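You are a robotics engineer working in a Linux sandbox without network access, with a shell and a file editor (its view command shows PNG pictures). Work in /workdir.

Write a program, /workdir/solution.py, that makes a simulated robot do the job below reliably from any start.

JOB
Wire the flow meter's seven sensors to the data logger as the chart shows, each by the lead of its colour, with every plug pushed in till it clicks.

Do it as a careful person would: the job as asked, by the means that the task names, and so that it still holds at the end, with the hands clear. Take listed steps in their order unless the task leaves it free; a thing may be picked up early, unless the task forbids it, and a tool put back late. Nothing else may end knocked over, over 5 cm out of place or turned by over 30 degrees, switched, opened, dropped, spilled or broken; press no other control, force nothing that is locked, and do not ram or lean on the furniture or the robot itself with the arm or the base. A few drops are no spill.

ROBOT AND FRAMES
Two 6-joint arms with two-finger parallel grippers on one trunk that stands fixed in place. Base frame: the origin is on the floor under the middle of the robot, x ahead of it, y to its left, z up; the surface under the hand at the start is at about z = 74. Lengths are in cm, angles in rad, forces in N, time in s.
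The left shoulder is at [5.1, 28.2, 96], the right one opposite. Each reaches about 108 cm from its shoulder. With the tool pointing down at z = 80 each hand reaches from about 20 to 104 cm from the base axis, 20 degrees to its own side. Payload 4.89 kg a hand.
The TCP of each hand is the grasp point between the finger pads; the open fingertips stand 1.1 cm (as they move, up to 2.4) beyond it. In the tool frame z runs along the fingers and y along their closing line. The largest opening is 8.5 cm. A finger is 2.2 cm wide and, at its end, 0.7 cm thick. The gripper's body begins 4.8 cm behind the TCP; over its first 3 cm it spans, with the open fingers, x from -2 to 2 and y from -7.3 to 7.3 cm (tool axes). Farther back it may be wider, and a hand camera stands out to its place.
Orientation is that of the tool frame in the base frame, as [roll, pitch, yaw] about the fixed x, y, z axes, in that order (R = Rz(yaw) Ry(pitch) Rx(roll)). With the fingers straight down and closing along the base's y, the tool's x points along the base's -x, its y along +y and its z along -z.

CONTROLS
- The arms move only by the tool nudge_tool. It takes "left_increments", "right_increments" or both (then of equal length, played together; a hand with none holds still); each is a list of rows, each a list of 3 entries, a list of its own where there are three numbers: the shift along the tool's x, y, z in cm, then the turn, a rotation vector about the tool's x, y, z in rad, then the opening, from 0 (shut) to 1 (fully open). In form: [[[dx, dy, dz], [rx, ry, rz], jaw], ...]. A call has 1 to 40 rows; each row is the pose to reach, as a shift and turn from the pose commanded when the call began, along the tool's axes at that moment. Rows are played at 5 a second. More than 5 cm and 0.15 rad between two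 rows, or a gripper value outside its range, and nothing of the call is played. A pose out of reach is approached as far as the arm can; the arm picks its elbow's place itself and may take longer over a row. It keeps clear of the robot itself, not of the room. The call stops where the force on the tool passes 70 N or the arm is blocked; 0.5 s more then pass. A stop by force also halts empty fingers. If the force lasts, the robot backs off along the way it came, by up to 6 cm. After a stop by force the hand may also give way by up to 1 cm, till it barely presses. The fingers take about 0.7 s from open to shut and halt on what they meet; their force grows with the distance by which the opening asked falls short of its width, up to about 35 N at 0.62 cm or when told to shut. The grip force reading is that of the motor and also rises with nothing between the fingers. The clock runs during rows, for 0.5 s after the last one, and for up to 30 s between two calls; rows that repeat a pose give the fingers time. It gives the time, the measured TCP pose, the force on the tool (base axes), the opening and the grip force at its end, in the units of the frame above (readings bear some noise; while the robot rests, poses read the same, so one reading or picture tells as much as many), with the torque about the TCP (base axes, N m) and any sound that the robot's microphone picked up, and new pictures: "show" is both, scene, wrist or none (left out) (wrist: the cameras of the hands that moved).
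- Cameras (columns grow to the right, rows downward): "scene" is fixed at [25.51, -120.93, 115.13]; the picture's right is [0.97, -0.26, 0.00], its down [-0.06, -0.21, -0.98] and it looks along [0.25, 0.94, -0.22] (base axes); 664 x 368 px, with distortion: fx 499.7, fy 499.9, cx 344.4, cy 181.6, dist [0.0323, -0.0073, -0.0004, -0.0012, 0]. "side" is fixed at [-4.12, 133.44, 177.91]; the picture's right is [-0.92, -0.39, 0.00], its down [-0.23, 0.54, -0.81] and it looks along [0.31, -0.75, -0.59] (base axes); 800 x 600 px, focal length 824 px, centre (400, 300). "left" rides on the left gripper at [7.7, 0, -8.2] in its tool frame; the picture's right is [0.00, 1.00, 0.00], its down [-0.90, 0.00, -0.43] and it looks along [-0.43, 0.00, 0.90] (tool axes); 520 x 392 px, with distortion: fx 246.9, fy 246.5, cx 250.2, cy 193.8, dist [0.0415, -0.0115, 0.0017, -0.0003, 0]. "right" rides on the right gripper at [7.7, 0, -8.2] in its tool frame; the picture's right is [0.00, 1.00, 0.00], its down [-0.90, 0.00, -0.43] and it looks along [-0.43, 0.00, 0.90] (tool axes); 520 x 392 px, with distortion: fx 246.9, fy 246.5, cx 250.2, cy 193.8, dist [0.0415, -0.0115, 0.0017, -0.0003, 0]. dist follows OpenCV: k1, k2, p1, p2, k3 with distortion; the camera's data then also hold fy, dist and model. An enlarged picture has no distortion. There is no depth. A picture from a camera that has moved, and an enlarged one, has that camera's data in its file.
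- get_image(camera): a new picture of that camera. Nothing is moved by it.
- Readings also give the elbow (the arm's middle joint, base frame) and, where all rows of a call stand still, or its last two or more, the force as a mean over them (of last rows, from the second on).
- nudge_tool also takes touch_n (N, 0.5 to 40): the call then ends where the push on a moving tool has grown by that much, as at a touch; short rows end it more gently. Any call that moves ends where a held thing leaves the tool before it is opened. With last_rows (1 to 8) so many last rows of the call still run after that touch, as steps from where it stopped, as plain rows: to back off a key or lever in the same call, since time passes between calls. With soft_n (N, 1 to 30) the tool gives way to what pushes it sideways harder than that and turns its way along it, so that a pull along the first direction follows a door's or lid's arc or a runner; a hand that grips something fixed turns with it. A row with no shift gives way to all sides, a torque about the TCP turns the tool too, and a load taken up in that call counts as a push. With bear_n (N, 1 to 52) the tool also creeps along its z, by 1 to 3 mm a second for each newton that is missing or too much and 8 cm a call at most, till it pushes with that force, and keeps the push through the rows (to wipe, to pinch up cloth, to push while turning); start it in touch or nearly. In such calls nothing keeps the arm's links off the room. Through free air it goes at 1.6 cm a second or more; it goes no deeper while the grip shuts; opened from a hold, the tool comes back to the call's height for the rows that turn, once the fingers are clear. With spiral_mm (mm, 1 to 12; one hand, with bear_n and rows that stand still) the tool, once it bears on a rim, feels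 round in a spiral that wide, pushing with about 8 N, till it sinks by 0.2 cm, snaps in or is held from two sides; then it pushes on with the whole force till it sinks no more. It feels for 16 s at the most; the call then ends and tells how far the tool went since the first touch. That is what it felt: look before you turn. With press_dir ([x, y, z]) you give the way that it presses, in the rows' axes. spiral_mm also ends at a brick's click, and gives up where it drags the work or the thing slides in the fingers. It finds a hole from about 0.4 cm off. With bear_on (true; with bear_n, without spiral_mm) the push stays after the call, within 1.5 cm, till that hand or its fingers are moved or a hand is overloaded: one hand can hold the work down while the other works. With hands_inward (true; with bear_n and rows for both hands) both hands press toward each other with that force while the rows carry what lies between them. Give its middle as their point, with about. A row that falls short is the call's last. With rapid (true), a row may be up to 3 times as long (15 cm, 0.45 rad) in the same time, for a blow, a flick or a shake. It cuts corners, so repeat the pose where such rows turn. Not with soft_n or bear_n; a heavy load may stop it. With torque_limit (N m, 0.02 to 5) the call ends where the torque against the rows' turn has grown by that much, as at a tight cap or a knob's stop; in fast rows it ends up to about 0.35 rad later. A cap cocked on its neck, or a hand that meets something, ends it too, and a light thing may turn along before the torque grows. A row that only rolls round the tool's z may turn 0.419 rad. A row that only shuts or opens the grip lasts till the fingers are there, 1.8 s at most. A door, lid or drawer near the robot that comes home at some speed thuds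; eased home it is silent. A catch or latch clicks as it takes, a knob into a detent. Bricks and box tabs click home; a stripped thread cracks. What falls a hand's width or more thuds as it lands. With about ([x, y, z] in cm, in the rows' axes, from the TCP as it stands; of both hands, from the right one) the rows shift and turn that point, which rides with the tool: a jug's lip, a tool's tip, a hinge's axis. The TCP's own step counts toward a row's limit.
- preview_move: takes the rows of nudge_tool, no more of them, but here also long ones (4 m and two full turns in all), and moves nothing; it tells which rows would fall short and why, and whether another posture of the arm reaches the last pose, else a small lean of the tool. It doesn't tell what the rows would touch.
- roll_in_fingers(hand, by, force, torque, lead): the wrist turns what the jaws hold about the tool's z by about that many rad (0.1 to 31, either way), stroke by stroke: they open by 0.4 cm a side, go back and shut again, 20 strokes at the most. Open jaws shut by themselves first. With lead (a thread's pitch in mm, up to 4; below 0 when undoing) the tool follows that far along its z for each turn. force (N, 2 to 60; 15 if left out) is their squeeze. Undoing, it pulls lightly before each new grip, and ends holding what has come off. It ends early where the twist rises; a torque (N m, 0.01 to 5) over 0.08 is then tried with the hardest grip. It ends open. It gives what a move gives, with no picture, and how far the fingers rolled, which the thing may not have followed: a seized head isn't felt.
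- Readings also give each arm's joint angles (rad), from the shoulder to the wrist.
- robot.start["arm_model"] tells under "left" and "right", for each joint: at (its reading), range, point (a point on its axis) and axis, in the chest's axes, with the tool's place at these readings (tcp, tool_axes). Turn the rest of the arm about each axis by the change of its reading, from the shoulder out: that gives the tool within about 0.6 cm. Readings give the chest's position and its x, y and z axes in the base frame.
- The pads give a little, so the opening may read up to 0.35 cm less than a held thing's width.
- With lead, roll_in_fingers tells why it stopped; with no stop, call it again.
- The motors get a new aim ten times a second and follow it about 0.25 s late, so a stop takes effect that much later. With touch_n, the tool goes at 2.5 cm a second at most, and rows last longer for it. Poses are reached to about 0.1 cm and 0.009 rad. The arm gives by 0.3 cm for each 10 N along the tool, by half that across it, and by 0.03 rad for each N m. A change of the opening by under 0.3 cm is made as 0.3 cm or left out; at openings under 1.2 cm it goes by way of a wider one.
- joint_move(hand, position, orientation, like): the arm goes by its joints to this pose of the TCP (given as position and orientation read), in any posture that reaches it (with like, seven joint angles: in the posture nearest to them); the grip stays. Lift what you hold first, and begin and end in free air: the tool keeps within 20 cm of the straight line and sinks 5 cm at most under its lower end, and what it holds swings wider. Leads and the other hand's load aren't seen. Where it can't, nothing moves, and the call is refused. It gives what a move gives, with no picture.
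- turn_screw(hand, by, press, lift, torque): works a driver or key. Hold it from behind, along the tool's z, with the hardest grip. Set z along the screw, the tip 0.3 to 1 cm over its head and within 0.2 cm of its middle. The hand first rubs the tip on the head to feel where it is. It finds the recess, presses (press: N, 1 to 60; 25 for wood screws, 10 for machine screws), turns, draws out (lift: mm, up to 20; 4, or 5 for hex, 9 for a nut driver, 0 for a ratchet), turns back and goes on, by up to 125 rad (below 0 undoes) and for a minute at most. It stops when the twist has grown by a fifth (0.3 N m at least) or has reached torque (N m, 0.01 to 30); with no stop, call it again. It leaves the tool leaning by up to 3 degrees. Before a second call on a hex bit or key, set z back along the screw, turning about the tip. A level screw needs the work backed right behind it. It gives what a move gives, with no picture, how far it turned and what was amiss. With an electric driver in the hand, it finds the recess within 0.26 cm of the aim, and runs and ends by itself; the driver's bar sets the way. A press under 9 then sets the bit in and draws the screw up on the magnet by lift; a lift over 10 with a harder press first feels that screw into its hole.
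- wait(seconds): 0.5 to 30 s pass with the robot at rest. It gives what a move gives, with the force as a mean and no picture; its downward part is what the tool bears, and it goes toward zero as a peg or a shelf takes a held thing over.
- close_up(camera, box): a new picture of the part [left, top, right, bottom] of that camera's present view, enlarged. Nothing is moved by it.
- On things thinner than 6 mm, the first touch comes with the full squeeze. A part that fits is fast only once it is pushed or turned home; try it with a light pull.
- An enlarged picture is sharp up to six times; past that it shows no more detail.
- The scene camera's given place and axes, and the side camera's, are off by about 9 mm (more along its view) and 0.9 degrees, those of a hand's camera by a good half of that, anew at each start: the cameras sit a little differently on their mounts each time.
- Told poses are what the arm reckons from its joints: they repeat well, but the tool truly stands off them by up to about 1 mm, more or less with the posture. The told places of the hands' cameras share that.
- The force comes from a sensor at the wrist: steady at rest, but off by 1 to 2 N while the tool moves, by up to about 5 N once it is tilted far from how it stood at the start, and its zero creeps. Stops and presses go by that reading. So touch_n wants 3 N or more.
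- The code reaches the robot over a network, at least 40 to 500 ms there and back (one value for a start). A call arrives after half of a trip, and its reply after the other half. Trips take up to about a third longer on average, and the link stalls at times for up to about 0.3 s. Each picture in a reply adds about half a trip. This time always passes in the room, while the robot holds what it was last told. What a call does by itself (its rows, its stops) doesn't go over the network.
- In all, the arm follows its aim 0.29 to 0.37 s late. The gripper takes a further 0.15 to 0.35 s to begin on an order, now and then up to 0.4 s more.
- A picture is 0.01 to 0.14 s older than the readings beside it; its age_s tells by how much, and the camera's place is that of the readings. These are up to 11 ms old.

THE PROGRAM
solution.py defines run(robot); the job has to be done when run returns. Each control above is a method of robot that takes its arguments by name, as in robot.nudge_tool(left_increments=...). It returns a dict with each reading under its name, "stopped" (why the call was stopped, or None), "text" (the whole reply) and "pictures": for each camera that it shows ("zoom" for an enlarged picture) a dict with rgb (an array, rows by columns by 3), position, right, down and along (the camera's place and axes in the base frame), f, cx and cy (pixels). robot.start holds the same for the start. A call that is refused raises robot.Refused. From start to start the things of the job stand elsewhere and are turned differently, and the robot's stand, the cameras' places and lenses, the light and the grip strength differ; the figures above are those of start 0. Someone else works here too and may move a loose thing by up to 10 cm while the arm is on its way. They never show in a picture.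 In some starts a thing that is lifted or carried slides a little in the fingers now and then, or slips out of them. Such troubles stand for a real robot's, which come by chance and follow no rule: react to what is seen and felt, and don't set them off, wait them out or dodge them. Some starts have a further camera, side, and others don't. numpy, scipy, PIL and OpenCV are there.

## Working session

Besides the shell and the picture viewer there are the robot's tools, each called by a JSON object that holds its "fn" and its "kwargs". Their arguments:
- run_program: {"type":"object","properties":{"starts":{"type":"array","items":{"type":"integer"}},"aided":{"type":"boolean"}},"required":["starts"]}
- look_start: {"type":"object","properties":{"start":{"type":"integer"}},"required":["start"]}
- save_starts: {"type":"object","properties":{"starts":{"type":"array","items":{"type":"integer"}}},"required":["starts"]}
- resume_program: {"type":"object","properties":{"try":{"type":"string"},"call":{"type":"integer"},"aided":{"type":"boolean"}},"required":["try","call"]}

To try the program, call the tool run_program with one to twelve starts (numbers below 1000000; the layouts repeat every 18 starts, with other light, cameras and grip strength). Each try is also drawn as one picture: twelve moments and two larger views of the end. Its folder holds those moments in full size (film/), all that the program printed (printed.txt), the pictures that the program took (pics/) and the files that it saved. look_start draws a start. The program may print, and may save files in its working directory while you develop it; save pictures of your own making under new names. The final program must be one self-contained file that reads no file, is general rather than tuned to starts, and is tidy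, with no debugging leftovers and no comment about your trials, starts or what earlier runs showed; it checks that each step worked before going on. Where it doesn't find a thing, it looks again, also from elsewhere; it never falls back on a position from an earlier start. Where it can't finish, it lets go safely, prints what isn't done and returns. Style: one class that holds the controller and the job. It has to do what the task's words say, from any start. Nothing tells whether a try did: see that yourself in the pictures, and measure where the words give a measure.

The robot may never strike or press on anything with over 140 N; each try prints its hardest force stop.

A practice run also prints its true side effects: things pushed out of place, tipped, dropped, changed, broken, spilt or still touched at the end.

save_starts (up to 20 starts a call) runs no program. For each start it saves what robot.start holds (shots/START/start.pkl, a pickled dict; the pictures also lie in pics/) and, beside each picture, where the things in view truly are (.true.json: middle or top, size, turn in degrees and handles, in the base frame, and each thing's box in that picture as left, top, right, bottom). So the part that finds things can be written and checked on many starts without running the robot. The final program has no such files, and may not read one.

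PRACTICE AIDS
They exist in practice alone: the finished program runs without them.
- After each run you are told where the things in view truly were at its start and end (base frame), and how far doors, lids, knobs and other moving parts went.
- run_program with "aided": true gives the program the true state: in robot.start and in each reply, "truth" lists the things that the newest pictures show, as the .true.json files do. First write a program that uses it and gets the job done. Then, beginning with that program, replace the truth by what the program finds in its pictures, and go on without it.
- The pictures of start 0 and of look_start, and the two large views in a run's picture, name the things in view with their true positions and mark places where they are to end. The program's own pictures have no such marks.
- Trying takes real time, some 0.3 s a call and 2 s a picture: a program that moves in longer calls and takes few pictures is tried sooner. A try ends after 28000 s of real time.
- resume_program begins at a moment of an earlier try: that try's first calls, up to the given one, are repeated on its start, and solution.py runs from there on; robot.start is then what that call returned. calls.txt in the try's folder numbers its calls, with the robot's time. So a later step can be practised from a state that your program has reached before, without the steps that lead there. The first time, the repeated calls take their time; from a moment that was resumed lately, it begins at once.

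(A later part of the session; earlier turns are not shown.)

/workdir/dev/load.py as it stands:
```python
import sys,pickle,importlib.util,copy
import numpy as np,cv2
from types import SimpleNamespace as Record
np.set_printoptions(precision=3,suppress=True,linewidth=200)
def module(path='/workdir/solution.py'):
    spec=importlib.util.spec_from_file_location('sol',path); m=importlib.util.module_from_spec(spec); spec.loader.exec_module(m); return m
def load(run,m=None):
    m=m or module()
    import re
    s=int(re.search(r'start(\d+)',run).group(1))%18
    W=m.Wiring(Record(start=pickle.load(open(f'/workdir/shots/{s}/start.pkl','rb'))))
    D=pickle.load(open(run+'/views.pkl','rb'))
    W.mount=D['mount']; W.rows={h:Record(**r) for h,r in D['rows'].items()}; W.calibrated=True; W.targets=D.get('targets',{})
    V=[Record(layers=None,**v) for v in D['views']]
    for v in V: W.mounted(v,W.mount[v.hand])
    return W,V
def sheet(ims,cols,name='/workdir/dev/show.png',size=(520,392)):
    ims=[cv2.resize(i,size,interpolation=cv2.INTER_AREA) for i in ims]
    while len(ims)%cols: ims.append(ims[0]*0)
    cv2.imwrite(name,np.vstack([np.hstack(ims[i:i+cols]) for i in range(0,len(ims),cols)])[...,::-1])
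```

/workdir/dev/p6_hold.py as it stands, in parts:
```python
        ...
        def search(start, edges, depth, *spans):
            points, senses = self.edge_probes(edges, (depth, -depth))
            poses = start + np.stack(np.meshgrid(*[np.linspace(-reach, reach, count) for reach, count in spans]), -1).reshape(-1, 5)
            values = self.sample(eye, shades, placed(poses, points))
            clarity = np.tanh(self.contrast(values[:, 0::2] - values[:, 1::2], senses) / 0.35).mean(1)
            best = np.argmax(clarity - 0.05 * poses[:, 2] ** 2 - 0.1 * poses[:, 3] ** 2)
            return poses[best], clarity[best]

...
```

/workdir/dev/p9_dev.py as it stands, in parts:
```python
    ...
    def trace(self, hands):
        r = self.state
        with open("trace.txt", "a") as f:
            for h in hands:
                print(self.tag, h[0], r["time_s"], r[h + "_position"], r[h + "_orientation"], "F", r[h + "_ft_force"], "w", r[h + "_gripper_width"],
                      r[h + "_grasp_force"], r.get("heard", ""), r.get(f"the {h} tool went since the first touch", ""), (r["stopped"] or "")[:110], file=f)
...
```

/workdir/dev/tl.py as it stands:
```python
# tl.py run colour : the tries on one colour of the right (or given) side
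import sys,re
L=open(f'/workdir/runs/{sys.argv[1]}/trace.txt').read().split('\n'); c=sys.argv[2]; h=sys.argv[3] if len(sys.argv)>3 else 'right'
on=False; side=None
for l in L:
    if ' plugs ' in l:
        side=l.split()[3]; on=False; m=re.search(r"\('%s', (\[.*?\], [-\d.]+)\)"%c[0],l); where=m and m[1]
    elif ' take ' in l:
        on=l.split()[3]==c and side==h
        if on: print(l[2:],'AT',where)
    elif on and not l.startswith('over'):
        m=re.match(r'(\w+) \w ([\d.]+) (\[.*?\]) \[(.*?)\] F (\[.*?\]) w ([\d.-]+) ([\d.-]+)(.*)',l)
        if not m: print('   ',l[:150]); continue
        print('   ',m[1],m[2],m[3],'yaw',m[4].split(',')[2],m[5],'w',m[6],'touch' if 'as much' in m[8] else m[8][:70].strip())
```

{"fn": "run_program", "kwargs": {"starts": [36,37,40,43,47,49,42,44,50,52,53,45]}}

```text
start 36: the program ran to its end; ended at 945 s after 376 calls; force stops 0; side effects: none; picture: runs/016_start36/film.png
truly, at the start (base frame, cm): red lead middle [45.5, -1.7, 74.2]; red plug middle [45.6, 30.3, 74.7], turned 180.0 degrees; red plug middle [45.3, -33.7, 74.7], turned 0.0 degrees; yellow lead middle [54.3, 7.6, 74.2]; yellow plug middle [54.8, 39.5, 74.7], turned 179.0 degrees; yellow plug middle [53.9, -24.4, 74.7], turned -1.0 degrees; blue lead middle [62.8, -6.4, 74.2]; blue plug middle [63.5, 25.6, 74.7], turned 179.0 degrees; blue plug middle [62.1, -38.4, 74.7], turned -1.0 degrees; green lead middle [52.0, 0.7, 74.2]; green plug middle [52.0, 32.7, 74.7], turned -180.0 degrees; green plug middle [52.1, -31.3, 74.7], turned 0.0 degrees; white lead middle [60.8, 7.0, 74.2]; white plug middle [60.8, 39.0, 74.7], turned 180.0 degrees; white plug middle [60.8, -25.0, 74.7], turned 0.0 degrees; purple lead middle [50.4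, 8.6, 74.2]
truly, at the end (base frame, cm): red lead middle [44.6, 34.6, 63.5]; red plug middle [66.0, 36.5, 77.6], turned 93.0 degrees; red plug middle [39.5, 33.7, 35.1], turned -129.0 degrees; yellow lead middle [54.2, 9.1, 75.1]; yellow plug middle [66.0, 32.0, 77.6], turned 94.0 degrees; yellow plug middle [66.0, -12.5, 77.6], turned 93.0 degrees; blue lead middle [52.4, 18.2, 75.2]; blue plug middle [66.0, 27.5, 77.6], turned 92.0 degrees; blue plug middle [66.0, -0.8, 77.6], turned 93.0 degrees; green lead middle [53.4, 1.7, 75.2]; green plug middle [66.0, 23.0, 77.6], turned 94.0 degrees; green plug middle [66.0, -20.3, 77.5], turned 93.0 degrees; white lead middle [50.5, 6.9, 75.3]; white plug middle [66.0, 18.5, 77.6], turned 92.0 degrees; white plug middle [66.0, -8.6, 77.6], turned 92.0 degrees; purple lead middle [53.0, -6.3, 75.2]
lof+ lpf+ lwf+ lbf> lgf+ lrf> lbf+ lyf+ lrf+ rbe> rbf+ rwf+ rys+ rof+ rgf+ rpf+ !lp 0.16 Not clicked home in the data logger: red.

start 37: the program ran to its end; ended at 848 s after 306 calls; force stops 0; side effects: none; picture: runs/016_start37/film.png
truly, at the start (base frame, cm): red lead middle [39.0, -20.4, 74.2]; red plug middle [40.1, 11.5, 74.7], turned 180.0 degrees; red plug middle [39.9, -52.1, 74.7], turned 5.0 degrees; yellow lead middle [61.1, 1.3, 74.2]; yellow plug middle [60.0, 33.2, 74.7], turned -175.0 degrees; yellow plug middle [61.7, -30.7, 74.7], turned 2.0 degrees; blue lead middle [60.0, -7.4, 74.2]; blue plug middle [58.7, 24.5, 74.7], turned -177.0 degrees; blue plug middle [60.9, -39.4, 74.7], turned 1.0 degrees; green lead middle [48.1, -7.3, 74.2]; green plug middle [47.7, 24.7, 74.7], turned -179.0 degrees; green plug middle [48.5, -39.3, 74.7], turned 1.0 degrees; white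 lead middle [55.4, -1.4, 74.2]; white plug middle [55.3, 30.6, 74.7], turned -180.0 degrees; white plug middle [55.5, -33.3, 74.7], turned 0.0 degrees; purple lead middle [42.3, -12.6, 74.2]
truly, at the end (base frame, cm): red lead middle [47.6, 5.8, 75.5]; red plug middle [61.0, 26.5, 77.6], turned 92.0 degrees; red plug middle [61.0, -14.7, 77.6], turned 99.0 degrees; yellow lead middle [54.2, 1.7, 75.1]; yellow plug middle [61.0, 22.0, 77.6], turned 92.0 degrees; yellow plug middle [61.0, -22.5, 77.6], turned 92.0 degrees; blue lead middle [53.4, 3.9, 75.2]; blue plug middle [61.0, 17.5, 77.6], turned 91.0 degrees; blue plug middle [61.0, -10.8, 77.6], turned 91.0 degrees; green lead middle [48.2, -8.0, 75.4]; green plug middle [61.0, 13.0, 77.6], turned 91.0 degrees; green plug middle [61.0, -30.3, 77.6], turned 90.0 degrees; white lead middle [51.7, -3.7, 75.0]; white plug middle [61.0, 8.5, 77.6], turned 91.0 degrees; white plug middle [61.0, -18.6, 77.6], turned 92.0 degrees; purple lead middle [48.0, -16.6, 75.4]
lof+ lpf+ lwf+ lgf+ lbe> lbf+ lyf+ lrf+ rbe> rbf+ rrs+ rwf+ rye> ryf+ rof+ rgf+ rpf+ !rw 0.15

start 40: the program ran to its end; ended at 787 s after 311 calls; force stops 0; side effects: none; picture: runs/016_start40/film.png
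truly, at the start (base frame, cm): red lead middle [46.2, -4.5, 74.2]; red plug middle [44.7, 27.4, 74.7], turned -177.0 degrees; red plug middle [47.8, -36.5, 74.7], turned 3.0 degrees; yellow lead middle [59.9, 13.1, 74.3]; yellow plug middle [54.2, 44.5, 74.7], turned -171.0 degrees; yellow plug middle [64.8, -18.4, 74.7], turned 5.0 degrees; blue lead middle [66.0, -3.1, 74.2]; blue plug middle [65.1, 28.8, 74.7], turned -178.0 degrees; blue plug middle [66.9, -35.1, 74.7], turned 2.0 degrees; green lead middle [52.4, 1.0, 74.2]; green plug middle [52.4, 33.0, 74.7], turned 180.0 degrees; green plug middle [52.4, -31.0, 74.7], turned 0.0 degrees; white lead middle [60.7, 9.5, 74.3]; white plug middle [61.7, 40.8, 74.7], turned 180.0 degrees; white plug middle [60.1, -21.8, 74.7], turned 9.0 degrees; purple lead middle [50.1, 10.0, 74.2]
truly, at the end (base frame, cm): red lead middle [52.8, 15.1, 75.3]; red plug middle [66.0, 36.5, 77.6], turned 93.0 degrees; red plug middle [66.0, -4.7, 77.6], turned 93.0 degrees; yellow lead middle [58.6, 11.5, 75.1]; yellow plug middle [66.0, 32.0, 77.6], turned 91.0 degrees; yellow plug middle [66.0, -12.6, 77.6], turned -90.0 degrees; blue lead middle [60.4, 6.5, 75.5]; blue plug middle [66.0, 27.5, 77.6], turned 93.0 degrees; blue plug middle [66.0, -0.8, 77.6], turned 90.0 degrees; green lead middle [53.8, 1.2, 75.1]; green plug middle [66.0, 23.0, 77.6], turned 92.0 degrees; green plug middle [66.0, -20.3, 77.6], turned 93.0 degrees; white lead middle [59.2, 6.3, 75.3]; white plug middle [66.0, 18.5, 77.6], turned 89.0 degrees; white plug middle [66.0, -8.7, 77.6], turned -92.0 degrees; purple lead middle [55.6, -6.2, 75.4]
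lof+ lpf+ lwf+ lbe> lbf+ lgf+ lyf+ lrf+ rbr> rbf+ rwf+ rrb> rrf+ rye> ryf+ rof+ rps> rgf+ rpf+

start 43: the program ran to its end; ended at 769 s after 310 calls; force stops 0; side effects: none; picture: runs/016_start43/film.png
truly, at the start (base frame, cm): red lead middle [56.5, -11.6, 74.2]; red plug middle [54.8, 20.3, 74.7], turned -177.0 degrees; red plug middle [58.1, -43.5, 74.7], turned 3.0 degrees; yellow lead middle [68.4, 4.3, 74.2]; yellow plug middle [72.4, 35.6, 74.7], turned -172.0 degrees; yellow plug middle [68.2, -26.6, 74.7], turned 23.0 degrees; blue lead middle [73.5, -10.5, 74.2]; blue plug middle [73.3, 21.4, 74.7], turned 180.0 degrees; blue plug middle [74.2, -42.1, 74.7], turned 9.0 degrees; green lead middle [63.7, -8.4, 74.2]; green plug middle [64.1, 23.6, 74.7], turned 175.0 degrees; green plug middle [64.5, -40.4, 74.7], turned 1.0 degrees; white lead middle [71.5, -1.2, 74.4]; white plug middle [67.5, 30.4, 74.7], turned 179.0 degrees; white plug middle [76.0, -32.8, 74.7], turned -1.0 degrees; purple lead middle [61.1, 2.1, 74.2]
truly, at the end (base frame, cm): red lead middle [62.7, 5.4, 75.4]; red plug middle [76.0, 26.5, 77.6], turned 93.0 degrees; red plug middle [76.0, -14.7, 77.6], turned 92.0 degrees; yellow lead middle [64.4, 0.2, 75.1]; yellow plug middle [76.0, 22.0, 77.6], turned 93.0 degrees; yellow plug middle [76.0, -22.5, 77.6], turned 93.0 degrees; blue lead middle [68.0, -1.8, 74.9]; blue plug middle [76.0, 17.5, 77.6], turned 93.0 degrees; blue plug middle [76.0, -10.8, 77.6], turned 92.0 degrees; green lead middle [63.4, -8.4, 75.1]; green plug middle [76.0, 13.0, 77.6], turned 93.0 degrees; green plug middle [76.0, -30.3, 77.6], turned 93.0 degrees; white lead middle [68.1, -7.7, 75.5]; white plug middle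 [76.0, 8.5, 77.6], turned 92.0 degrees; white plug middle [76.0, -18.6, 77.6], turned 93.0 degrees; purple lead middle [63.1, -16.0, 75.3]
los+ lpf+ lwf+ lgf+ lbe> lbf+ lyf+ lrf+ rbe> rbf+ rre> rrf+ rys+ rwe> rwf+ rpf> rof+ rgf+ rpf+

start 47: the program ran to its end; ended at 791 s after 304 calls; force stops 0; side effects: none; picture: runs/016_start47/film.png
truly, at the start (base frame, cm): red lead middle [65.6, 0.3, 74.2]; red plug middle [65.2, 32.3, 74.7], turned -179.0 degrees; red plug middle [65.9, -31.7, 74.7], turned 1.0 degrees; yellow lead middle [84.5, 13.8, 74.2]; yellow plug middle [81.9, 45.5, 74.7], turned -177.0 degrees; yellow plug middle [86.3, -17.9, 74.7], turned 4.0 degrees; blue lead middle [83.1, 1.0, 74.3]; blue plug middle [85.5, 32.7, 74.7], turned 173.0 degrees; blue plug middle [84.0, -30.9, 74.7], turned -1.0 degrees; green lead middle [74.1, -5.8, 74.2]; green plug middle [72.0, 26.2, 74.7], turned -176.0 degrees; green plug middle [76.3, -37.7, 74.7], turned 4.0 degrees; white lead middle [80.8, 7.0, 74.2]; white plug middle [80.8, 39.0, 74.7], turned 180.0 degrees; white plug middle [80.8, -25.0, 74.7], turned 0.0 degrees; purple lead middle [69.3, 11.1, 74.2]
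truly, at the end (base frame, cm): red lead middle [72.6, 15.9, 75.3]; red plug middle [86.0, 36.5, 77.6], turned 93.0 degrees; red plug middle [86.0, -4.7, 77.6], turned 91.0 degrees; yellow lead middle [78.8, 11.5, 75.0]; yellow plug middle [86.0, 32.0, 77.6], turned 93.0 degrees; yellow plug middle [86.0, -12.5, 77.6], turned 92.0 degrees; blue lead middle [77.2, 12.6, 75.4]; blue plug middle [86.0, 27.5, 77.6], turned 92.0 degrees; blue plug middle [86.0, -0.9, 77.6], turned 91.0 degrees; green lead middle [74.6, -0.9, 75.1]; green plug middle [86.0, 23.0, 77.6], turned 93.0 degrees; green plug middle [86.0, -20.3, 77.6], turned 93.0 degrees; white lead middle [78.4, 4.5, 75.7]; white plug middle [86.0, 18.5, 77.6], turned 92.0 degrees; white plug middle [86.0, -8.7, 77.6], turned -91.0 degrees; purple lead middle [74.9, -7.6, 75.2]
lof+ lpf+ lws+ lgf+ lbe> lbf+ lyf+ lrf+ rrf+ rbe> rbf+ rws+ rye> ryf+ rob> rof+ rpf+ rgf+

start 49: the program ran to its end; ended at 822 s after 312 calls; force stops 0; side effects: none; picture: runs/016_start49/film.png
truly, at the start (base frame, cm): red lead middle [46.8, -17.7, 74.2]; red plug middle [47.1, 14.3, 74.7], turned 179.0 degrees; red plug middle [46.4, -49.6, 74.7], turned -1.0 degrees; yellow lead middle [56.8, -0.5, 74.3]; yellow plug middle [55.8, 31.2, 74.7], turned 178.0 degrees; yellow plug middle [65.9, -30.3, 74.8], turned 26.0 degrees; blue lead middle [64.2, -10.3, 74.2]; blue plug middle [64.6, 21.7, 74.7], turned 179.0 degrees; blue plug middle [63.9, -42.3, 74.7], turned -1.0 degrees; green lead middle [53.2, -17.2, 74.2]; green plug middle [52.3, 14.8, 74.7], turned -178.0 degrees; green plug middle [54.7, -49.2, 74.7], turned 2.0 degrees; white lead middle [61.3, -1.5, 74.2]; white plug middle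 [62.7, 30.5, 74.7], turned 177.0 degrees; white plug middle [59.8, -33.4, 74.7], turned -3.0 degrees; purple lead middle [48.2, -1.4, 74.2]
truly, at the end (base frame, cm): red lead middle [52.7, 5.7, 75.2]; red plug middle [66.0, 26.5, 77.6], turned 93.0 degrees; red plug middle [66.0, -14.7, 77.6], turned 93.0 degrees; yellow lead middle [55.8, 1.5, 75.0]; yellow plug middle [66.0, 22.0, 77.6], turned 93.0 degrees; yellow plug middle [66.0, -22.6, 77.6], turned 92.0 degrees; blue lead middle [59.9, -2.2, 75.3]; blue plug middle [66.0, 17.5, 77.6], turned 92.0 degrees; blue plug middle [66.0, -10.8, 77.6], turned -91.0 degrees; green lead middle [54.9, -11.1, 75.1]; green plug middle [66.0, 13.0, 77.6], turned 93.0 degrees; green plug middle [66.0, -30.4, 77.6], turned 93.0 degrees; white lead middle [58.0, -4.9, 75.8]; white plug middle [66.0, 8.5, 77.6], turned 91.0 degrees; white plug middle [66.0, -18.7, 77.6], turned -89.0 degrees; purple lead middle [56.6, -16.0, 75.4]
lof+ lpf+ lwf+ lrf> lgf+ lbe> lbf+ lyf+ lrf+ rrf+ rbe> rbf+ rws+ rye> ryf+ rob> rof+ rpf+ rgf+

start 42: the program ran to its end; ended at 792 s after 293 calls; force stops 0; side effects: none; picture: runs/016_start42/film.png
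truly, at the start (base frame, cm): red lead middle [51.8, -12.8, 74.2]; red plug middle [51.9, 19.2, 74.7], turned 180.0 degrees; red plug middle [51.8, -44.7, 74.7], turned -1.0 degrees; yellow lead middle [60.2, -3.0, 74.2]; yellow plug middle [60.2, 29.0, 74.7], turned -180.0 degrees; yellow plug middle [60.2, -35.0, 74.7], turned 0.0 degrees; blue lead middle [68.8, -12.0, 74.3]; blue plug middle [65.5, 19.3, 74.8], turned -163.0 degrees; blue plug middle [68.0, -43.9, 74.7], turned -1.0 degrees; green lead middle [57.2, -9.3, 74.2]; green plug middle [57.6, 22.7, 74.7], turned 179.0 degrees; green plug middle [56.8, -41.3, 74.7], turned -1.0 degrees; white lead middle [66.9, -4.3, 74.2]; white plug middle [68.6, 27.4, 74.7], turned -179.0 degrees; white plug middle [66.7, -36.1, 74.7], turned -2.0 degrees; purple lead middle [54.3, -2.5, 74.2]
truly, at the end (base frame, cm): red lead middle [57.7, 5.6, 75.3]; red plug middle [71.0, 26.5, 77.6], turned 93.0 degrees; red plug middle [71.0, -14.8, 77.6], turned 91.0 degrees; yellow lead middle [58.8, 0.5, 75.2]; yellow plug middle [71.0, 22.0, 77.6], turned 93.0 degrees; yellow plug middle [70.9, -22.4, 77.6], turned 87.0 degrees; blue lead middle [64.4, -3.3, 75.5]; blue plug middle [71.0, 17.5, 77.6], turned 91.0 degrees; blue plug middle [71.0, -10.8, 77.6], turned 90.0 degrees; green lead middle [58.4, -9.2, 75.5]; green plug middle [71.0, 13.0, 77.6], turned 91.0 degrees; green plug middle [71.0, -30.3, 77.6], turned 90.0 degrees; white lead middle [66.3, -4.8, 75.2]; white plug middle [71.0, 8.5, 77.6], turned 92.0 degrees; white plug middle [71.0, -18.7, 77.6], turned -89.0 degrees; purple lead middle [59.7, -17.3, 75.1]
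lof+ lpf+ lwf+ lbf> lgf+ lrf> lbf+ lyf+ lrf+ rrf+ rwf+ ryf+ rbe> rbs+ rof+ rgf+ rpf+

start 44: the program ran to its end; ended at 982 s after 368 calls; force stops 0; side effects: none; picture: runs/016_start44/film.png
truly, at the start (base frame, cm): red lead middle [49.9, -15.7, 74.2]; red plug middle [46.3, 16.0, 74.7], turned -173.0 degrees; red plug middle [52.6, -47.5, 74.7], turned 5.0 degrees; yellow lead middle [54.5, -2.0, 74.2]; yellow plug middle [54.6, 30.0, 74.7], turned -180.0 degrees; yellow plug middle [54.6, -33.9, 74.7], turned 0.0 degrees; blue lead middle [61.8, -15.9, 74.3]; blue plug middle [66.3, 15.3, 74.7], turned 154.0 degrees; blue plug middle [60.3, -47.7, 74.7], turned -4.0 degrees; green lead middle [50.2, -12.9, 74.4]; green plug middle [51.5, 18.1, 74.7], turned -167.0 degrees; green plug middle [48.3, -43.7, 74.7], turned 12.0 degrees; white lead middle [64.7, -4.3, 74.2]; white plug middle [62.5, 27.2, 74.7], turned 168.0 degrees; white plug middle [66.2, -36.1, 74.7], turned 3.0 degrees; purple lead middle [51.5, 0.8, 74.4]
truly, at the end (base frame, cm): red lead middle [52.9, 4.9, 75.2]; red plug middle [65.9, 26.5, 77.6], turned 94.0 degrees; red plug middle [66.0, -14.7, 77.6], turned 92.0 degrees; yellow lead middle [54.7, 0.0, 75.0]; yellow plug middle [66.0, 22.0, 77.6], turned 93.0 degrees; yellow plug middle [66.0, -22.5, 77.6], turned 93.0 degrees; blue lead middle [60.0, 2.4, 75.2]; blue plug middle [66.0, 17.5, 77.6], turned 92.0 degrees; blue plug middle [66.0, -10.8, 77.6], turned 93.0 degrees; green lead middle [53.7, -9.3, 75.2]; green plug middle [66.0, 13.0, 77.6], turned 93.0 degrees; green plug middle [66.0, -30.3, 77.6], turned 93.0 degrees; white lead middle [60.0, -5.0, 75.5]; white plug middle [66.0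, 8.5, 77.6], turned 91.0 degrees; white plug middle [66.0, -18.6, 77.6], turned -90.0 degrees; purple lead middle [53.5, -15.4, 75.2]
lof+ lpf+ lwf+ lrf> lbe> lbf> lgf+ lbf+ lyf+ lrf+ rbe> rbf+ rwe> rwf+ rof+ ryc> ryf+ rrs0 rrc> rrc> rrf+ rpf> rgf+ rpf+

start 50: the program ran to its end; ended at 976 s after 336 calls; force stops 0; side effects: none; picture: runs/016_start50/film.png
truly, at the start (base frame, cm): red lead middle [31.3, -49.1, 74.2]; red plug middle [31.4, -17.1, 74.7], turned 180.0 degrees; red plug middle [31.1, -81.1, 74.7], turned -1.0 degrees; yellow lead middle [51.7, -34.2, 74.2]; yellow plug middle [51.5, -2.2, 74.7], turned -180.0 degrees; yellow plug middle [51.8, -66.2, 74.7], turned 0.0 degrees; blue lead middle [50.0, -46.1, 74.2]; blue plug middle [49.3, -14.1, 74.7], turned -179.0 degrees; blue plug middle [50.8, -78.0, 74.7], turned 1.0 degrees; green lead middle [37.2, -49.6, 74.2]; green plug middle [38.0, -17.6, 74.7], turned 179.0 degrees; green plug middle [36.4, -81.5, 74.7], turned -2.0 degrees; white lead middle [46.3, -42.3, 74.2]; white plug middle [42.7, -10.8, 74.7], turned -166.0 degrees; white plug middle [48.2, -73.8, 74.7], turned -10.0 degrees; purple lead middle [33.1, -42.5, 74.2]
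truly, at the end (base frame, cm): red lead middle [38.7, -36.7, 75.5]; red plug middle [51.0, -13.5, 77.6], turned 93.0 degrees; red plug middle [50.9, -54.7, 77.5], turned 95.0 degrees; yellow lead middle [42.1, -37.8, 75.2]; yellow plug middle [51.0, -18.0, 77.6], turned 93.0 degrees; yellow plug middle [51.0, -62.5, 77.6], turned 92.0 degrees; blue lead middle [43.7, -40.4, 75.2]; blue plug middle [51.0, -22.5, 77.6], turned 92.0 degrees; blue plug middle [51.0, -50.9, 77.6], turned 91.0 degrees; green lead middle [38.9, -49.7, 75.1]; green plug middle [51.0, -27.0, 77.6], turned 93.0 degrees; green plug middle [51.0, -70.3, 77.6], turned 92.0 degrees; white lead middle [39.2, -46.5, 76.2]; white plug middle [51.0, -31.5, 77.6], turned 93.0 degrees; white plug middle [51.0, -58.6, 77.5], turned 94.0 degrees; purple lead middle [39.0, -54.6, 75.7]
lof+ lpf+ lwf+ lgf+ lbe> lbf+ lrf+ lyf+ rrs+ rbe> rbf+ rwe> rwf+ rye> ryr> ryf+ rof+ rps> rgf+ rpf+ !rw 0.17

start 52: the program ran to its end; ended at 871 s after 332 calls; force stops 0; side effects: none; picture: runs/016_start52/film.png
truly, at the start (base frame, cm): red lead middle [61.5, -19.4, 74.2]; red plug middle [62.0, 12.2, 74.7], turned -179.0 degrees; red plug middle [64.7, -50.9, 74.7], turned 2.0 degrees; yellow lead middle [71.0, 1.7, 74.2]; yellow plug middle [71.8, 33.6, 74.7], turned 179.0 degrees; yellow plug middle [70.6, -30.3, 74.7], turned -1.0 degrees; blue lead middle [78.1, -20.2, 74.2]; blue plug middle [81.2, 11.4, 74.7], turned 162.0 degrees; blue plug middle [78.1, -52.2, 74.7], turned 0.0 degrees; green lead middle [66.0, -12.1, 74.2]; green plug middle [67.4, 19.8, 74.7], turned 177.0 degrees; green plug middle [66.0, -44.0, 74.7], turned 7.0 degrees; white lead middle [76.6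, -0.7, 74.2]; white plug middle [77.4, 31.3, 74.7], turned 178.0 degrees; white plug middle [75.8, -32.7, 74.7], turned -2.0 degrees; purple lead middle [63.3, -2.6, 74.3]
truly, at the end (base frame, cm): red lead middle [68.7, 3.4, 75.4]; red plug middle [81.0, 26.5, 77.6], turned 92.0 degrees; red plug middle [81.0, -14.7, 77.6], turned 90.0 degrees; yellow lead middle [69.4, 0.7, 75.0]; yellow plug middle [81.0, 22.0, 77.6], turned 91.0 degrees; yellow plug middle [81.0, -22.5, 77.6], turned 90.0 degrees; blue lead middle [66.5, 5.6, 75.3]; blue plug middle [81.0, 17.6, 77.6], turned 92.0 degrees; blue plug middle [81.0, -10.8, 77.6], turned 92.0 degrees; green lead middle [68.8, -9.5, 75.2]; green plug middle [81.0, 13.0, 77.6], turned 91.0 degrees; green plug middle [81.0, -30.3, 77.6], turned 91.0 degrees; white lead middle [75.0, -4.7, 75.4]; white plug middle [81.0, 8.6, 77.6], turned 89.0 degrees; white plug middle [81.0, -18.6, 77.6], turned -90.0 degrees; purple lead middle [68.5, -17.9, 75.2]
los+ lpf+ lbe> lwf+ lrf> lgs+ lbf+ lyf+ lrf+ rbe> rbf+ rrs+ rpc> rpf> rwf+ rys+ rof+ rgf- rgf- rgf+ rps+

start 53: the program ran to its end; ended at 970 s after 356 calls; force stops 0; side effects: none; picture: runs/016_start53/film.png
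truly, at the start (base frame, cm): red lead middle [54.3, -10.7, 74.2]; red plug middle [52.3, 21.3, 74.7], turned -177.0 degrees; red plug middle [56.3, -42.6, 74.7], turned 3.0 degrees; yellow lead middle [59.4, 3.3, 74.2]; yellow plug middle [58.9, 35.3, 74.7], turned -179.0 degrees; yellow plug middle [60.0, -28.6, 74.7], turned 1.0 degrees; blue lead middle [72.6, -17.4, 74.3]; blue plug middle [67.7, 14.2, 74.7], turned -170.0 degrees; blue plug middle [76.3, -49.2, 74.7], turned 7.0 degrees; green lead middle [69.4, 7.7, 74.2]; green plug middle [70.0, 39.1, 74.7], turned 180.0 degrees; green plug middle [70.0, -23.5, 74.7], turned 10.0 degrees; white lead middle [64.2, 5.0, 74.2]; white plug middle [63.0, 37.0, 74.7], turned -178.0 degrees; white plug middle [65.3, -26.9, 74.7], turned 2.0 degrees; purple lead middle [52.0, -1.2, 74.2]
truly, at the end (base frame, cm): red lead middle [58.6, 8.9, 75.3]; red plug middle [71.0, 31.5, 77.6], turned 92.0 degrees; red plug middle [71.0, -9.8, 77.6], turned 93.0 degrees; yellow lead middle [58.5, 4.2, 75.1]; yellow plug middle [71.0, 27.0, 77.6], turned 93.0 degrees; yellow plug middle [71.0, -17.5, 77.6], turned 92.0 degrees; blue lead middle [66.6, -1.2, 75.6]; blue plug middle [70.9, 22.4, 77.6], turned 95.0 degrees; blue plug middle [71.0, -5.9, 77.6], turned 91.0 degrees; green lead middle [62.0, -1.4, 75.1]; green plug middle [71.0, 18.0, 77.6], turned 88.0 degrees; green plug middle [71.0, -25.4, 77.6], turned -92.0 degrees; white lead middle [58.9, -0.1, 75.2]; white plug middle [70.9, 13.5, 77.5], turned -95.0 degrees; white plug middle [71.0, -13.7, 77.6], turned 93.0 degrees; purple lead middle [57.9, -11.7, 75.4]
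lof+ lbf> lwe> lpf+ lws+ lrf> lbf+ lgf+ lyf+ lrf+ rrf+ rwf+ ryf+ rof+ rbr> rbr> rbf+ rge> rgf+ rpf+ !rw 0.21

start 45: the program ran to its end; ended at 755 s after 305 calls; force stops 0; side effects: none; picture: runs/016_start45/film.png
truly, at the start (base frame, cm): red lead middle [51.8, -11.7, 74.2]; red plug middle [50.2, 20.2, 74.7], turned -177.0 degrees; red plug middle [53.4, -43.7, 74.7], turned 3.0 degrees; yellow lead middle [60.3, 2.7, 74.2]; yellow plug middle [61.7, 34.6, 74.7], turned 177.0 degrees; yellow plug middle [59.0, -29.3, 74.7], turned -3.0 degrees; blue lead middle [68.9, -10.6, 74.4]; blue plug middle [67.9, 19.8, 74.7], turned 161.0 degrees; blue plug middle [70.0, -41.8, 74.7], turned 0.0 degrees; green lead middle [58.0, -10.8, 74.2]; green plug middle [58.1, 21.2, 74.7], turned 180.0 degrees; green plug middle [57.9, -42.8, 74.7], turned 0.0 degrees; white lead middle [71.2, -1.8, 74.2]; white plug middle [68.9, 30.0, 74.7], turned -179.0 degrees; white plug middle [71.3, -33.7, 74.7], turned 1.0 degrees; purple lead middle [54.8, -0.8, 74.2]
truly, at the end (base frame, cm): red lead middle [57.6, 5.7, 75.3]; red plug middle [70.9, 26.5, 77.6], turned 93.0 degrees; red plug middle [71.0, -14.7, 77.6], turned 93.0 degrees; yellow lead middle [59.3, 0.7, 75.1]; yellow plug middle [71.0, 22.0, 77.6], turned 93.0 degrees; yellow plug middle [71.0, -22.5, 77.6], turned 92.0 degrees; blue lead middle [65.0, -0.7, 75.0]; blue plug middle [71.0, 17.5, 77.6], turned 93.0 degrees; blue plug middle [71.0, -10.8, 77.6], turned 92.0 degrees; green lead middle [58.7, -10.0, 75.2]; green plug middle [71.0, 13.0, 77.6], turned 94.0 degrees; green plug middle [71.0, -30.3, 77.6], turned 92.0 degrees; white lead middle [65.2, -4.3, 75.2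]; white plug middle [71.0, 8.6, 77.6], turned 91.0 degrees; white plug middle [71.0, -18.6, 77.6], turned -93.0 degrees; purple lead middle [59.6, -17.4, 75.1]
lof+ lpf+ lgf+ lwr> lwf+ lbf+ lyf+ lrf+ rbe> rbf+ rrb> rrf+ rwe> rwf+ rys+ rof+ rpf+ rgf+
```

```bash
cd /workdir; grep -E "plugs|take" runs/016_start36/trace.txt | cut -c1-250; cat dev/ov.py; python3 dev/tl.py 016_start36 red left
```

```text
# 39.1 plugs left [('p', [-16.6, 17.4], 1.6), ('y', [-12.6, 16.4], 1.6), ('w', [-6.6, 15.9], 1.5), ('g', [-15.5, 9.5], 1.6), ('r', [-21.8, 7.1], 1.6), ('o', [-9.6, 6.7], 1.6), ('b', [-4.0, 2.4], 1.5)]
# 44.9 take orange [] ('full', 1.01, 0.0)
# 88.0 plugs left [('p', [-16.6, 17.4], 1.6), ('y', [-12.6, 16.4], 1.6), ('w', [-6.6, 15.9], 1.6), ('g', [-15.5, 9.5], 1.6), ('r', [-21.8, 7.1], 1.6), ('b', [-4.0, 2.3], 1.5)]
# 94.0 take purple [] ('full', 1.0, 0.0)
# 142.6 plugs left [('y', [-12.6, 16.4], 1.6), ('w', [-6.6, 15.9], 1.6), ('g', [-15.4, 9.5], 1.6), ('r', [-21.9, 6.1], 1.4), ('b', [-4.0, 2.3], 1.5)]
# 148.0 take white [] ('full', 0.0, 0.0)
# 189.3 plugs left [('y', [-12.6, 16.4], 1.6), ('g', [-15.4, 9.5], 1.6), ('r', [-21.9, 6.1], 1.4), ('b', [-4.0, 2.3], 1.5)]
# 195.0 take blue ['green', 'yellow', 'red'] ('full', 1.42, 0.0)
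# 219.6 plugs left [('b', [-6.4, 16.4], 1.6), ('y', [-12.6, 16.4], 1.6), ('g', [-15.4, 9.5], 1.6), ('r', [-21.9, 6.1], 1.4)]
# 225.1 take green [] ('full', 0.97, 0.0)
# 262.3 plugs left [('b', [-6.4, 16.4], 1.6), ('y', [-12.6, 16.3], 1.6), ('r', [-21.9, 6.1], 1.4)]
# 267.7 take red ['blue', 'yellow'] ('full', 0.97, 0.0)
# 289.4 plugs left [('b', [-6.4, 16.4], 1.6), ('y', [-12.6, 16.3], 1.6), ('r', [-19.1, 12.2], 1.4)]
# 295.0 take blue [] ('full', 1.0, 0.0)
# 329.8 plugs left [('y', [-12.6, 16.3], 1.6), ('r', [-19.1, 12.2], 1.4)]
# 335.3 take yellow [] ('full', 1.0, 0.0)
# 373.1 plugs left [('r', [-19.1, 12.2], 1.4)]
# 378.3 take red [] ('full', 0.98, 0.0)
# 431.6 plugs right [('o', [-10.7, -22.4], -1.6), ('g', [-15.3, -15.2], -1.6), ('w', [-6.8, -13.7], -1.7), ('b', [-4.6, -9.3], -1.6), ('p', [-17.7, -9.3], -1.2), ('y', [-13.8, -7.8], -1.5)]
# 435.7 take blue [] ('ends', 4.7, 0.0)
# 464.8 plugs right [('o', [-10.1, -22.5], -1.6), ('g', [-15.3, -15.3], -1.6), ('w', [-6.7, -13.7], -1.6), ('p', [-17.7, -9.3], -1.2), ('y', [-13.8, -7.8], -1.5), ('b', [-11.6, -1.2], -2.2)]
# 471.5 take blue [] ('full', 0.99, 0.0)
# 517.0 plugs right [('o', [-10.1, -22.5], -1.6), ('g', [-15.3, -15.3], -1.6), ('w', [-6.8, -13.7], -1.7), ('p', [-17.7, -9.3], -1.2), ('y', [-13.8, -7.9], -1.5)]
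# 522.9 take white [] ('full', 0.42, 0.0)
# 571.0 plugs right [('o', [-10.0, -22.5], -1.6), ('g', [-15.3, -15.3], -1.6), ('p', [-17.7, -9.3], -1.2), ('y', [-13.8, -7.7], -1.5)]
# 576.8 take yellow [] ('shallow', 2.73, 0.0)
# 620.9 plugs right [('o', [-10.0, -22.5], -1.6), ('g', [-15.3, -15.3], -1.6), ('p', [-17.7, -9.3], -1.2)]
# 626.5 take orange [] ('full', 0.84, 0.0)
# 673.5 plugs right [('g', [-15.3, -15.2], -1.6), ('p', [-17.7, -9.3], -1.2)]
# 678.8 take green [] ('full', 0.78, 0.0)
# 723.2 plugs right [('p', [-17.7, -9.3], -1.2)]
# 728.1 take purple [] ('full', 0.59, 0.0)
# 786.2 plugs right []
# 826.3 plugs right []
# 868.9 plugs right []
# 910.2 plugs right []
from load import *
# ov.py run_start[:tag[:indices]] ...
ims=[]
for a in sys.argv[2:]:
    r,tag,idx=(a.split(':')+['',''])[:3]
    W,V=load(f'/workdir/runs/{r}')
    O=[v for v in V if v.tag in (tag or 'over').split('+')]
    if idx.startswith('t'):
        lo,hi=map(float,idx[1:].split('-')); O=[v for v in O if lo<=v.time<=hi]
    elif idx: O=[O[int(k)] for k in idx.split(',')]
    for v in O:
        im=v.rgb[::-1,::-1].copy(); cv2.putText(im,f'{r[9:]} {v.tag} t{v.time:.0f}',(5,20),0,0.6,(255,255,0),2); ims.append(im)
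n=int(sys.argv[1]); w=min(520,1760//n)
sheet(ims,n,size=(w,w*392//520))
267.7 take red ['blue', 'yellow'] ('full', 0.97, 0.0) AT [-21.9, 6.1], 1.4
    pick 272.5 [45.42, 28.76, 76.73] yaw  -1.707 [0.2, -0.3, 0.1] w 2.19 
    pick 274.2 [45.42, 28.76, 76.73] yaw  -1.707 [0.0, -0.1, 0.4] w 1.35 
    shift 279.4 [48.31, 34.77, 78.94] yaw  -1.707 [0.0, -0.2, -0.3] w 1.41 
    shift 281.4 [48.32, 34.8, 77.06] yaw  -1.707 [0.1, -0.1, 0.1] w 1.41 
    shift 282.8 [48.32, 34.8, 77.07] yaw  -1.707 [-0.1, 0.0, 0.3] w 2.28 
    shift 284.9 [48.34, 34.57, 83.43] yaw  -1.707 [0.2, 0.3, -1.2] w 2.28 
378.3 take red [] ('full', 0.98, 0.0) AT [-19.1, 12.2], 1.4
    pick 383.1 [48.34, 34.83, 76.69] yaw  -1.725 [0.6, -0.1, -0.1] w 2.16 
    pick 384.6 [48.33, 34.83, 76.69] yaw  -1.725 [0.6, -0.3, 0.2] w 1.41 
    carry 393.4 [60.04, 36.3, 85.4] yaw  -1.725 [-0.4, -0.5, -1.0] w 1.41 
    carry 398.5 [62.89, 36.48, 79.59] yaw  -3.138 [0.2, -0.5, 0.2] w 1.41 
    # 398.5 held red [-0.09  0.    1.98] [-0.99  0.    0.17] -> [ 0.04 -0.05  1.95] [-0.99  0.01  0.17] 0.92
    push 400.6 [63.82, 36.5, 79.61] yaw  3.138 [-0.3, -0.5, 0.0] w 1.41 
    push 403.0 [64.63, 36.51, 79.56] yaw  -3.138 [2.7, -0.3, -0.2] w 1.35 touch
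    push 405.2 [65.2, 36.54, 79.6] yaw  -3.14 [-15.5, -1.6, 4.5] w 1.41 
    # 405.2 pushed red 20 0.1 0.65 False
    push 407.5 [65.55, 36.53, 79.55] yaw  -3.138 [-31.7, -0.6, 5.8] w 1.41 snap
    # 407.5 pushed red 32 0.1 0.96 True
    push 409.8 [65.57, 36.53, 79.54] yaw  -3.138 [-32.1, -0.8, 5.7] w 1.41 
    push 412.0 [65.51, 36.55, 79.5] yaw  -3.138 [-4.7, -0.6, -0.1] w 1.41 
    push 414.1 [65.51, 36.55, 79.5] yaw  -3.138 [0.6, -0.3, 0.3] w 2.28 
    push 415.8 [65.41, 36.58, 83.53] yaw  -3.14 [0.8, 0.1, 0.2] w 2.28 
    push 419.7 [37.97, 71.94, 108.02] yaw  -2.641 [1.0, -1.2, 0.2] w 8.52 
```

View /workdir/runs/016_start36/film.png

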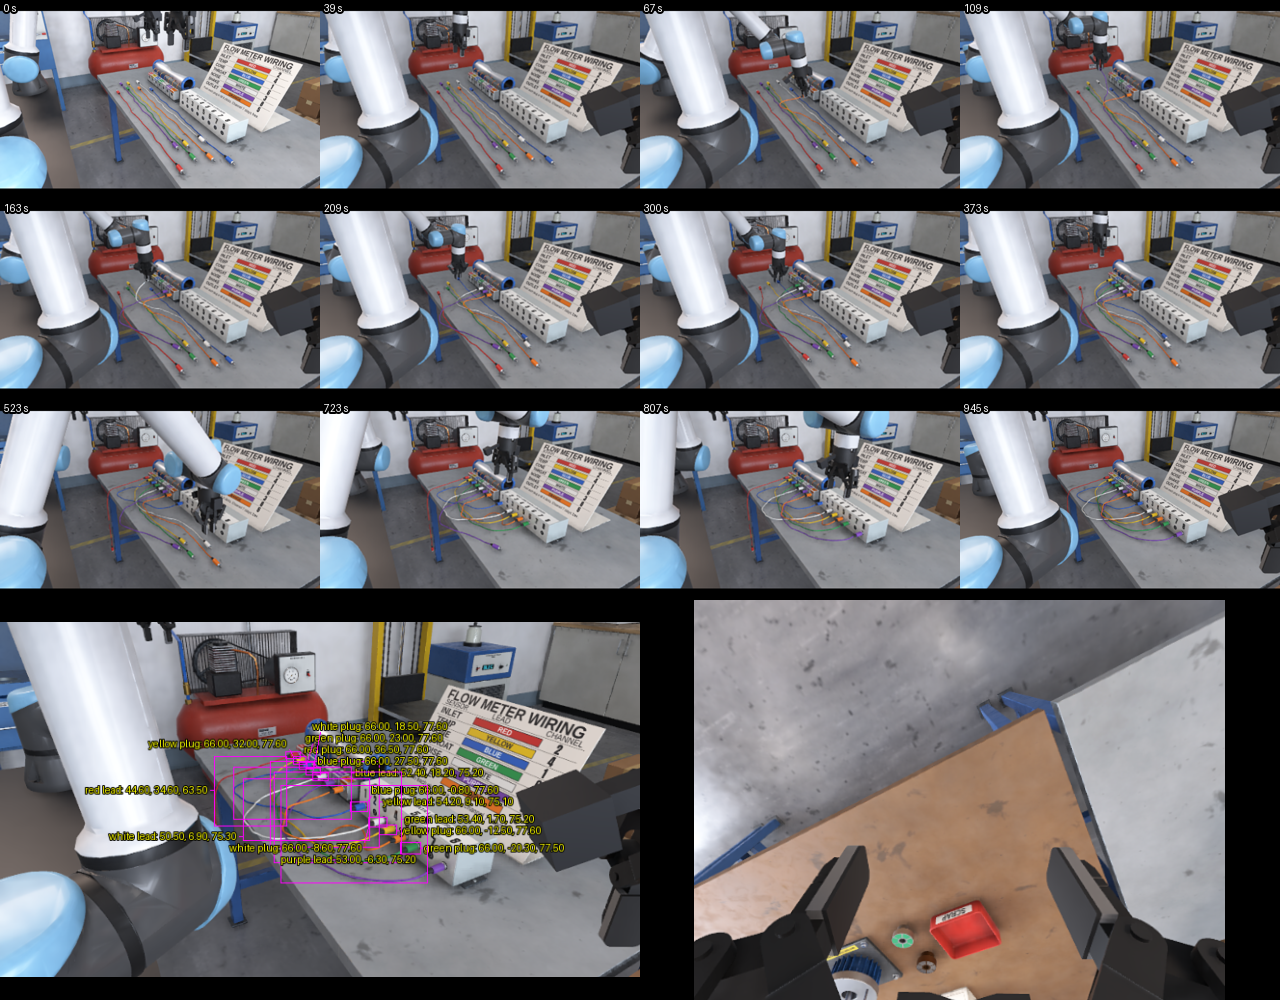

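```bash
cd /workdir/dev; python3 - <<'EOF'
from load import *
import glob
W,V=load('/workdir/runs/016_start36')
ims=[]
for t in (39,142,262,289,373,431):
    v=min((v for v in V if v.tag=='over'),key=lambda v:abs(v.time-t)); im=v.rgb[::-1,::-1].copy(); cv2.putText(im,f't{v.time:.0f}',(5,20),0,0.6,(255,255,0),2); ims.append(im)
for k in ('01','07','08'):
    f=glob.glob(f'/workdir/runs/016_start36/film/{k}_*')[0]; im=cv2.imread(f)[...,::-1]; ims.append(im[90:368,110:480].copy())
sheet(ims,3,size=(580,437))
EOF
```

```text
(no output)
```

View /workdir/dev/show.png

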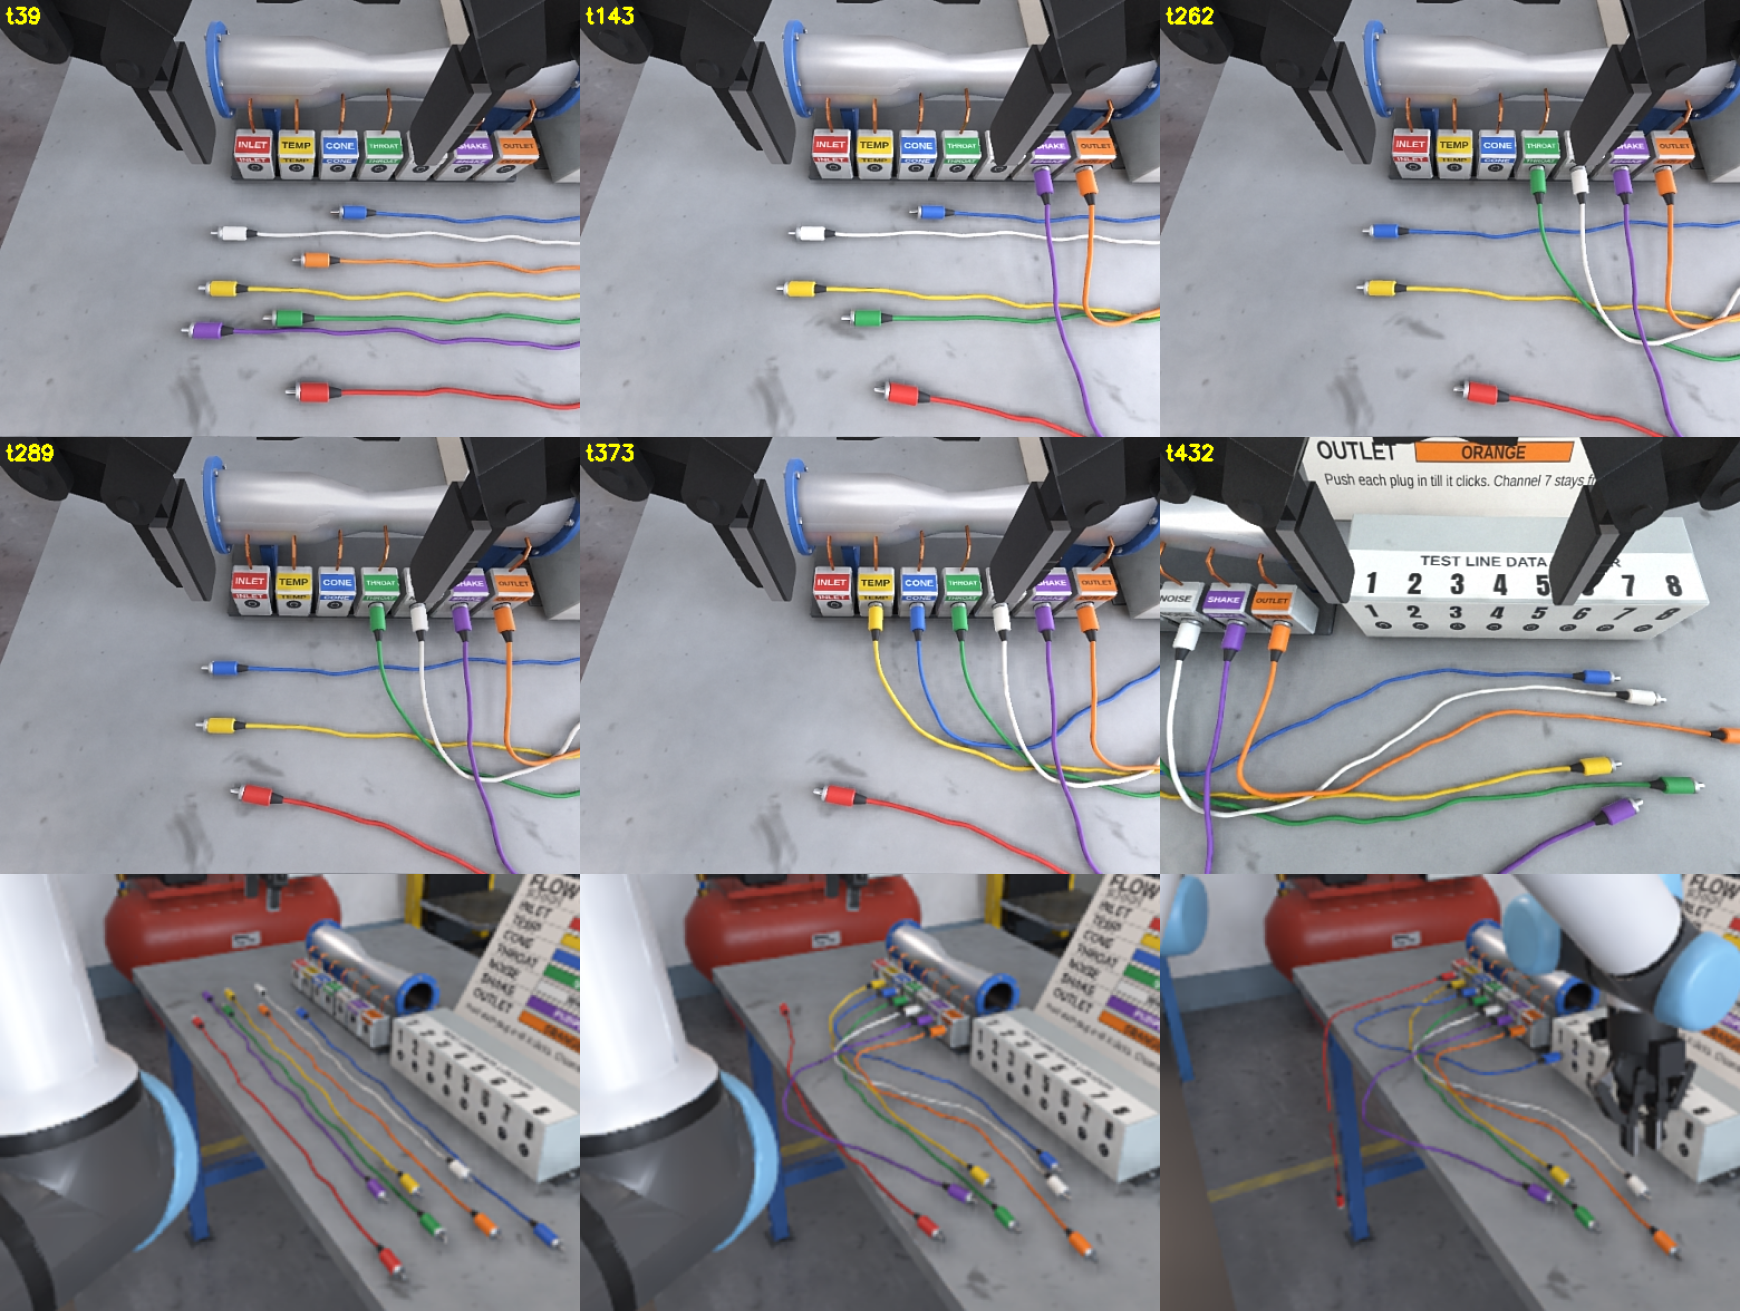

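```bash
cd /workdir/dev; cat > t30.py <<'EOF'
from load import *
import glob,re
ims=[]
for r in sorted(sum((glob.glob('/workdir/runs/'+a+'*') for a in sys.argv[1:]),[])):
    L=[l for l in open(r+'/trace.txt') if l.startswith('#')]
    tp=[float(l.split()[1]) for l in L if 'pushed purple' in l][0]
    F=sorted(glob.glob(r+'/film/*.png')); T=[int(re.search(r'_(\d+)s',f)[1]) for f in F]
    k=min(i for i,t in enumerate(T) if t>tp+10)
    im=cv2.imread(F[k])[...,::-1]; im=cv2.resize(im[70:368,110:520],(440,320)); cv2.putText(im,f'{r[14:]} t{T[k]}',(5,20),0,0.6,(255,255,0),2); ims.append(im)
sheet(ims,4,size=(440,320))
EOF
python3 t30.py 016
```

```text
(no output)
```

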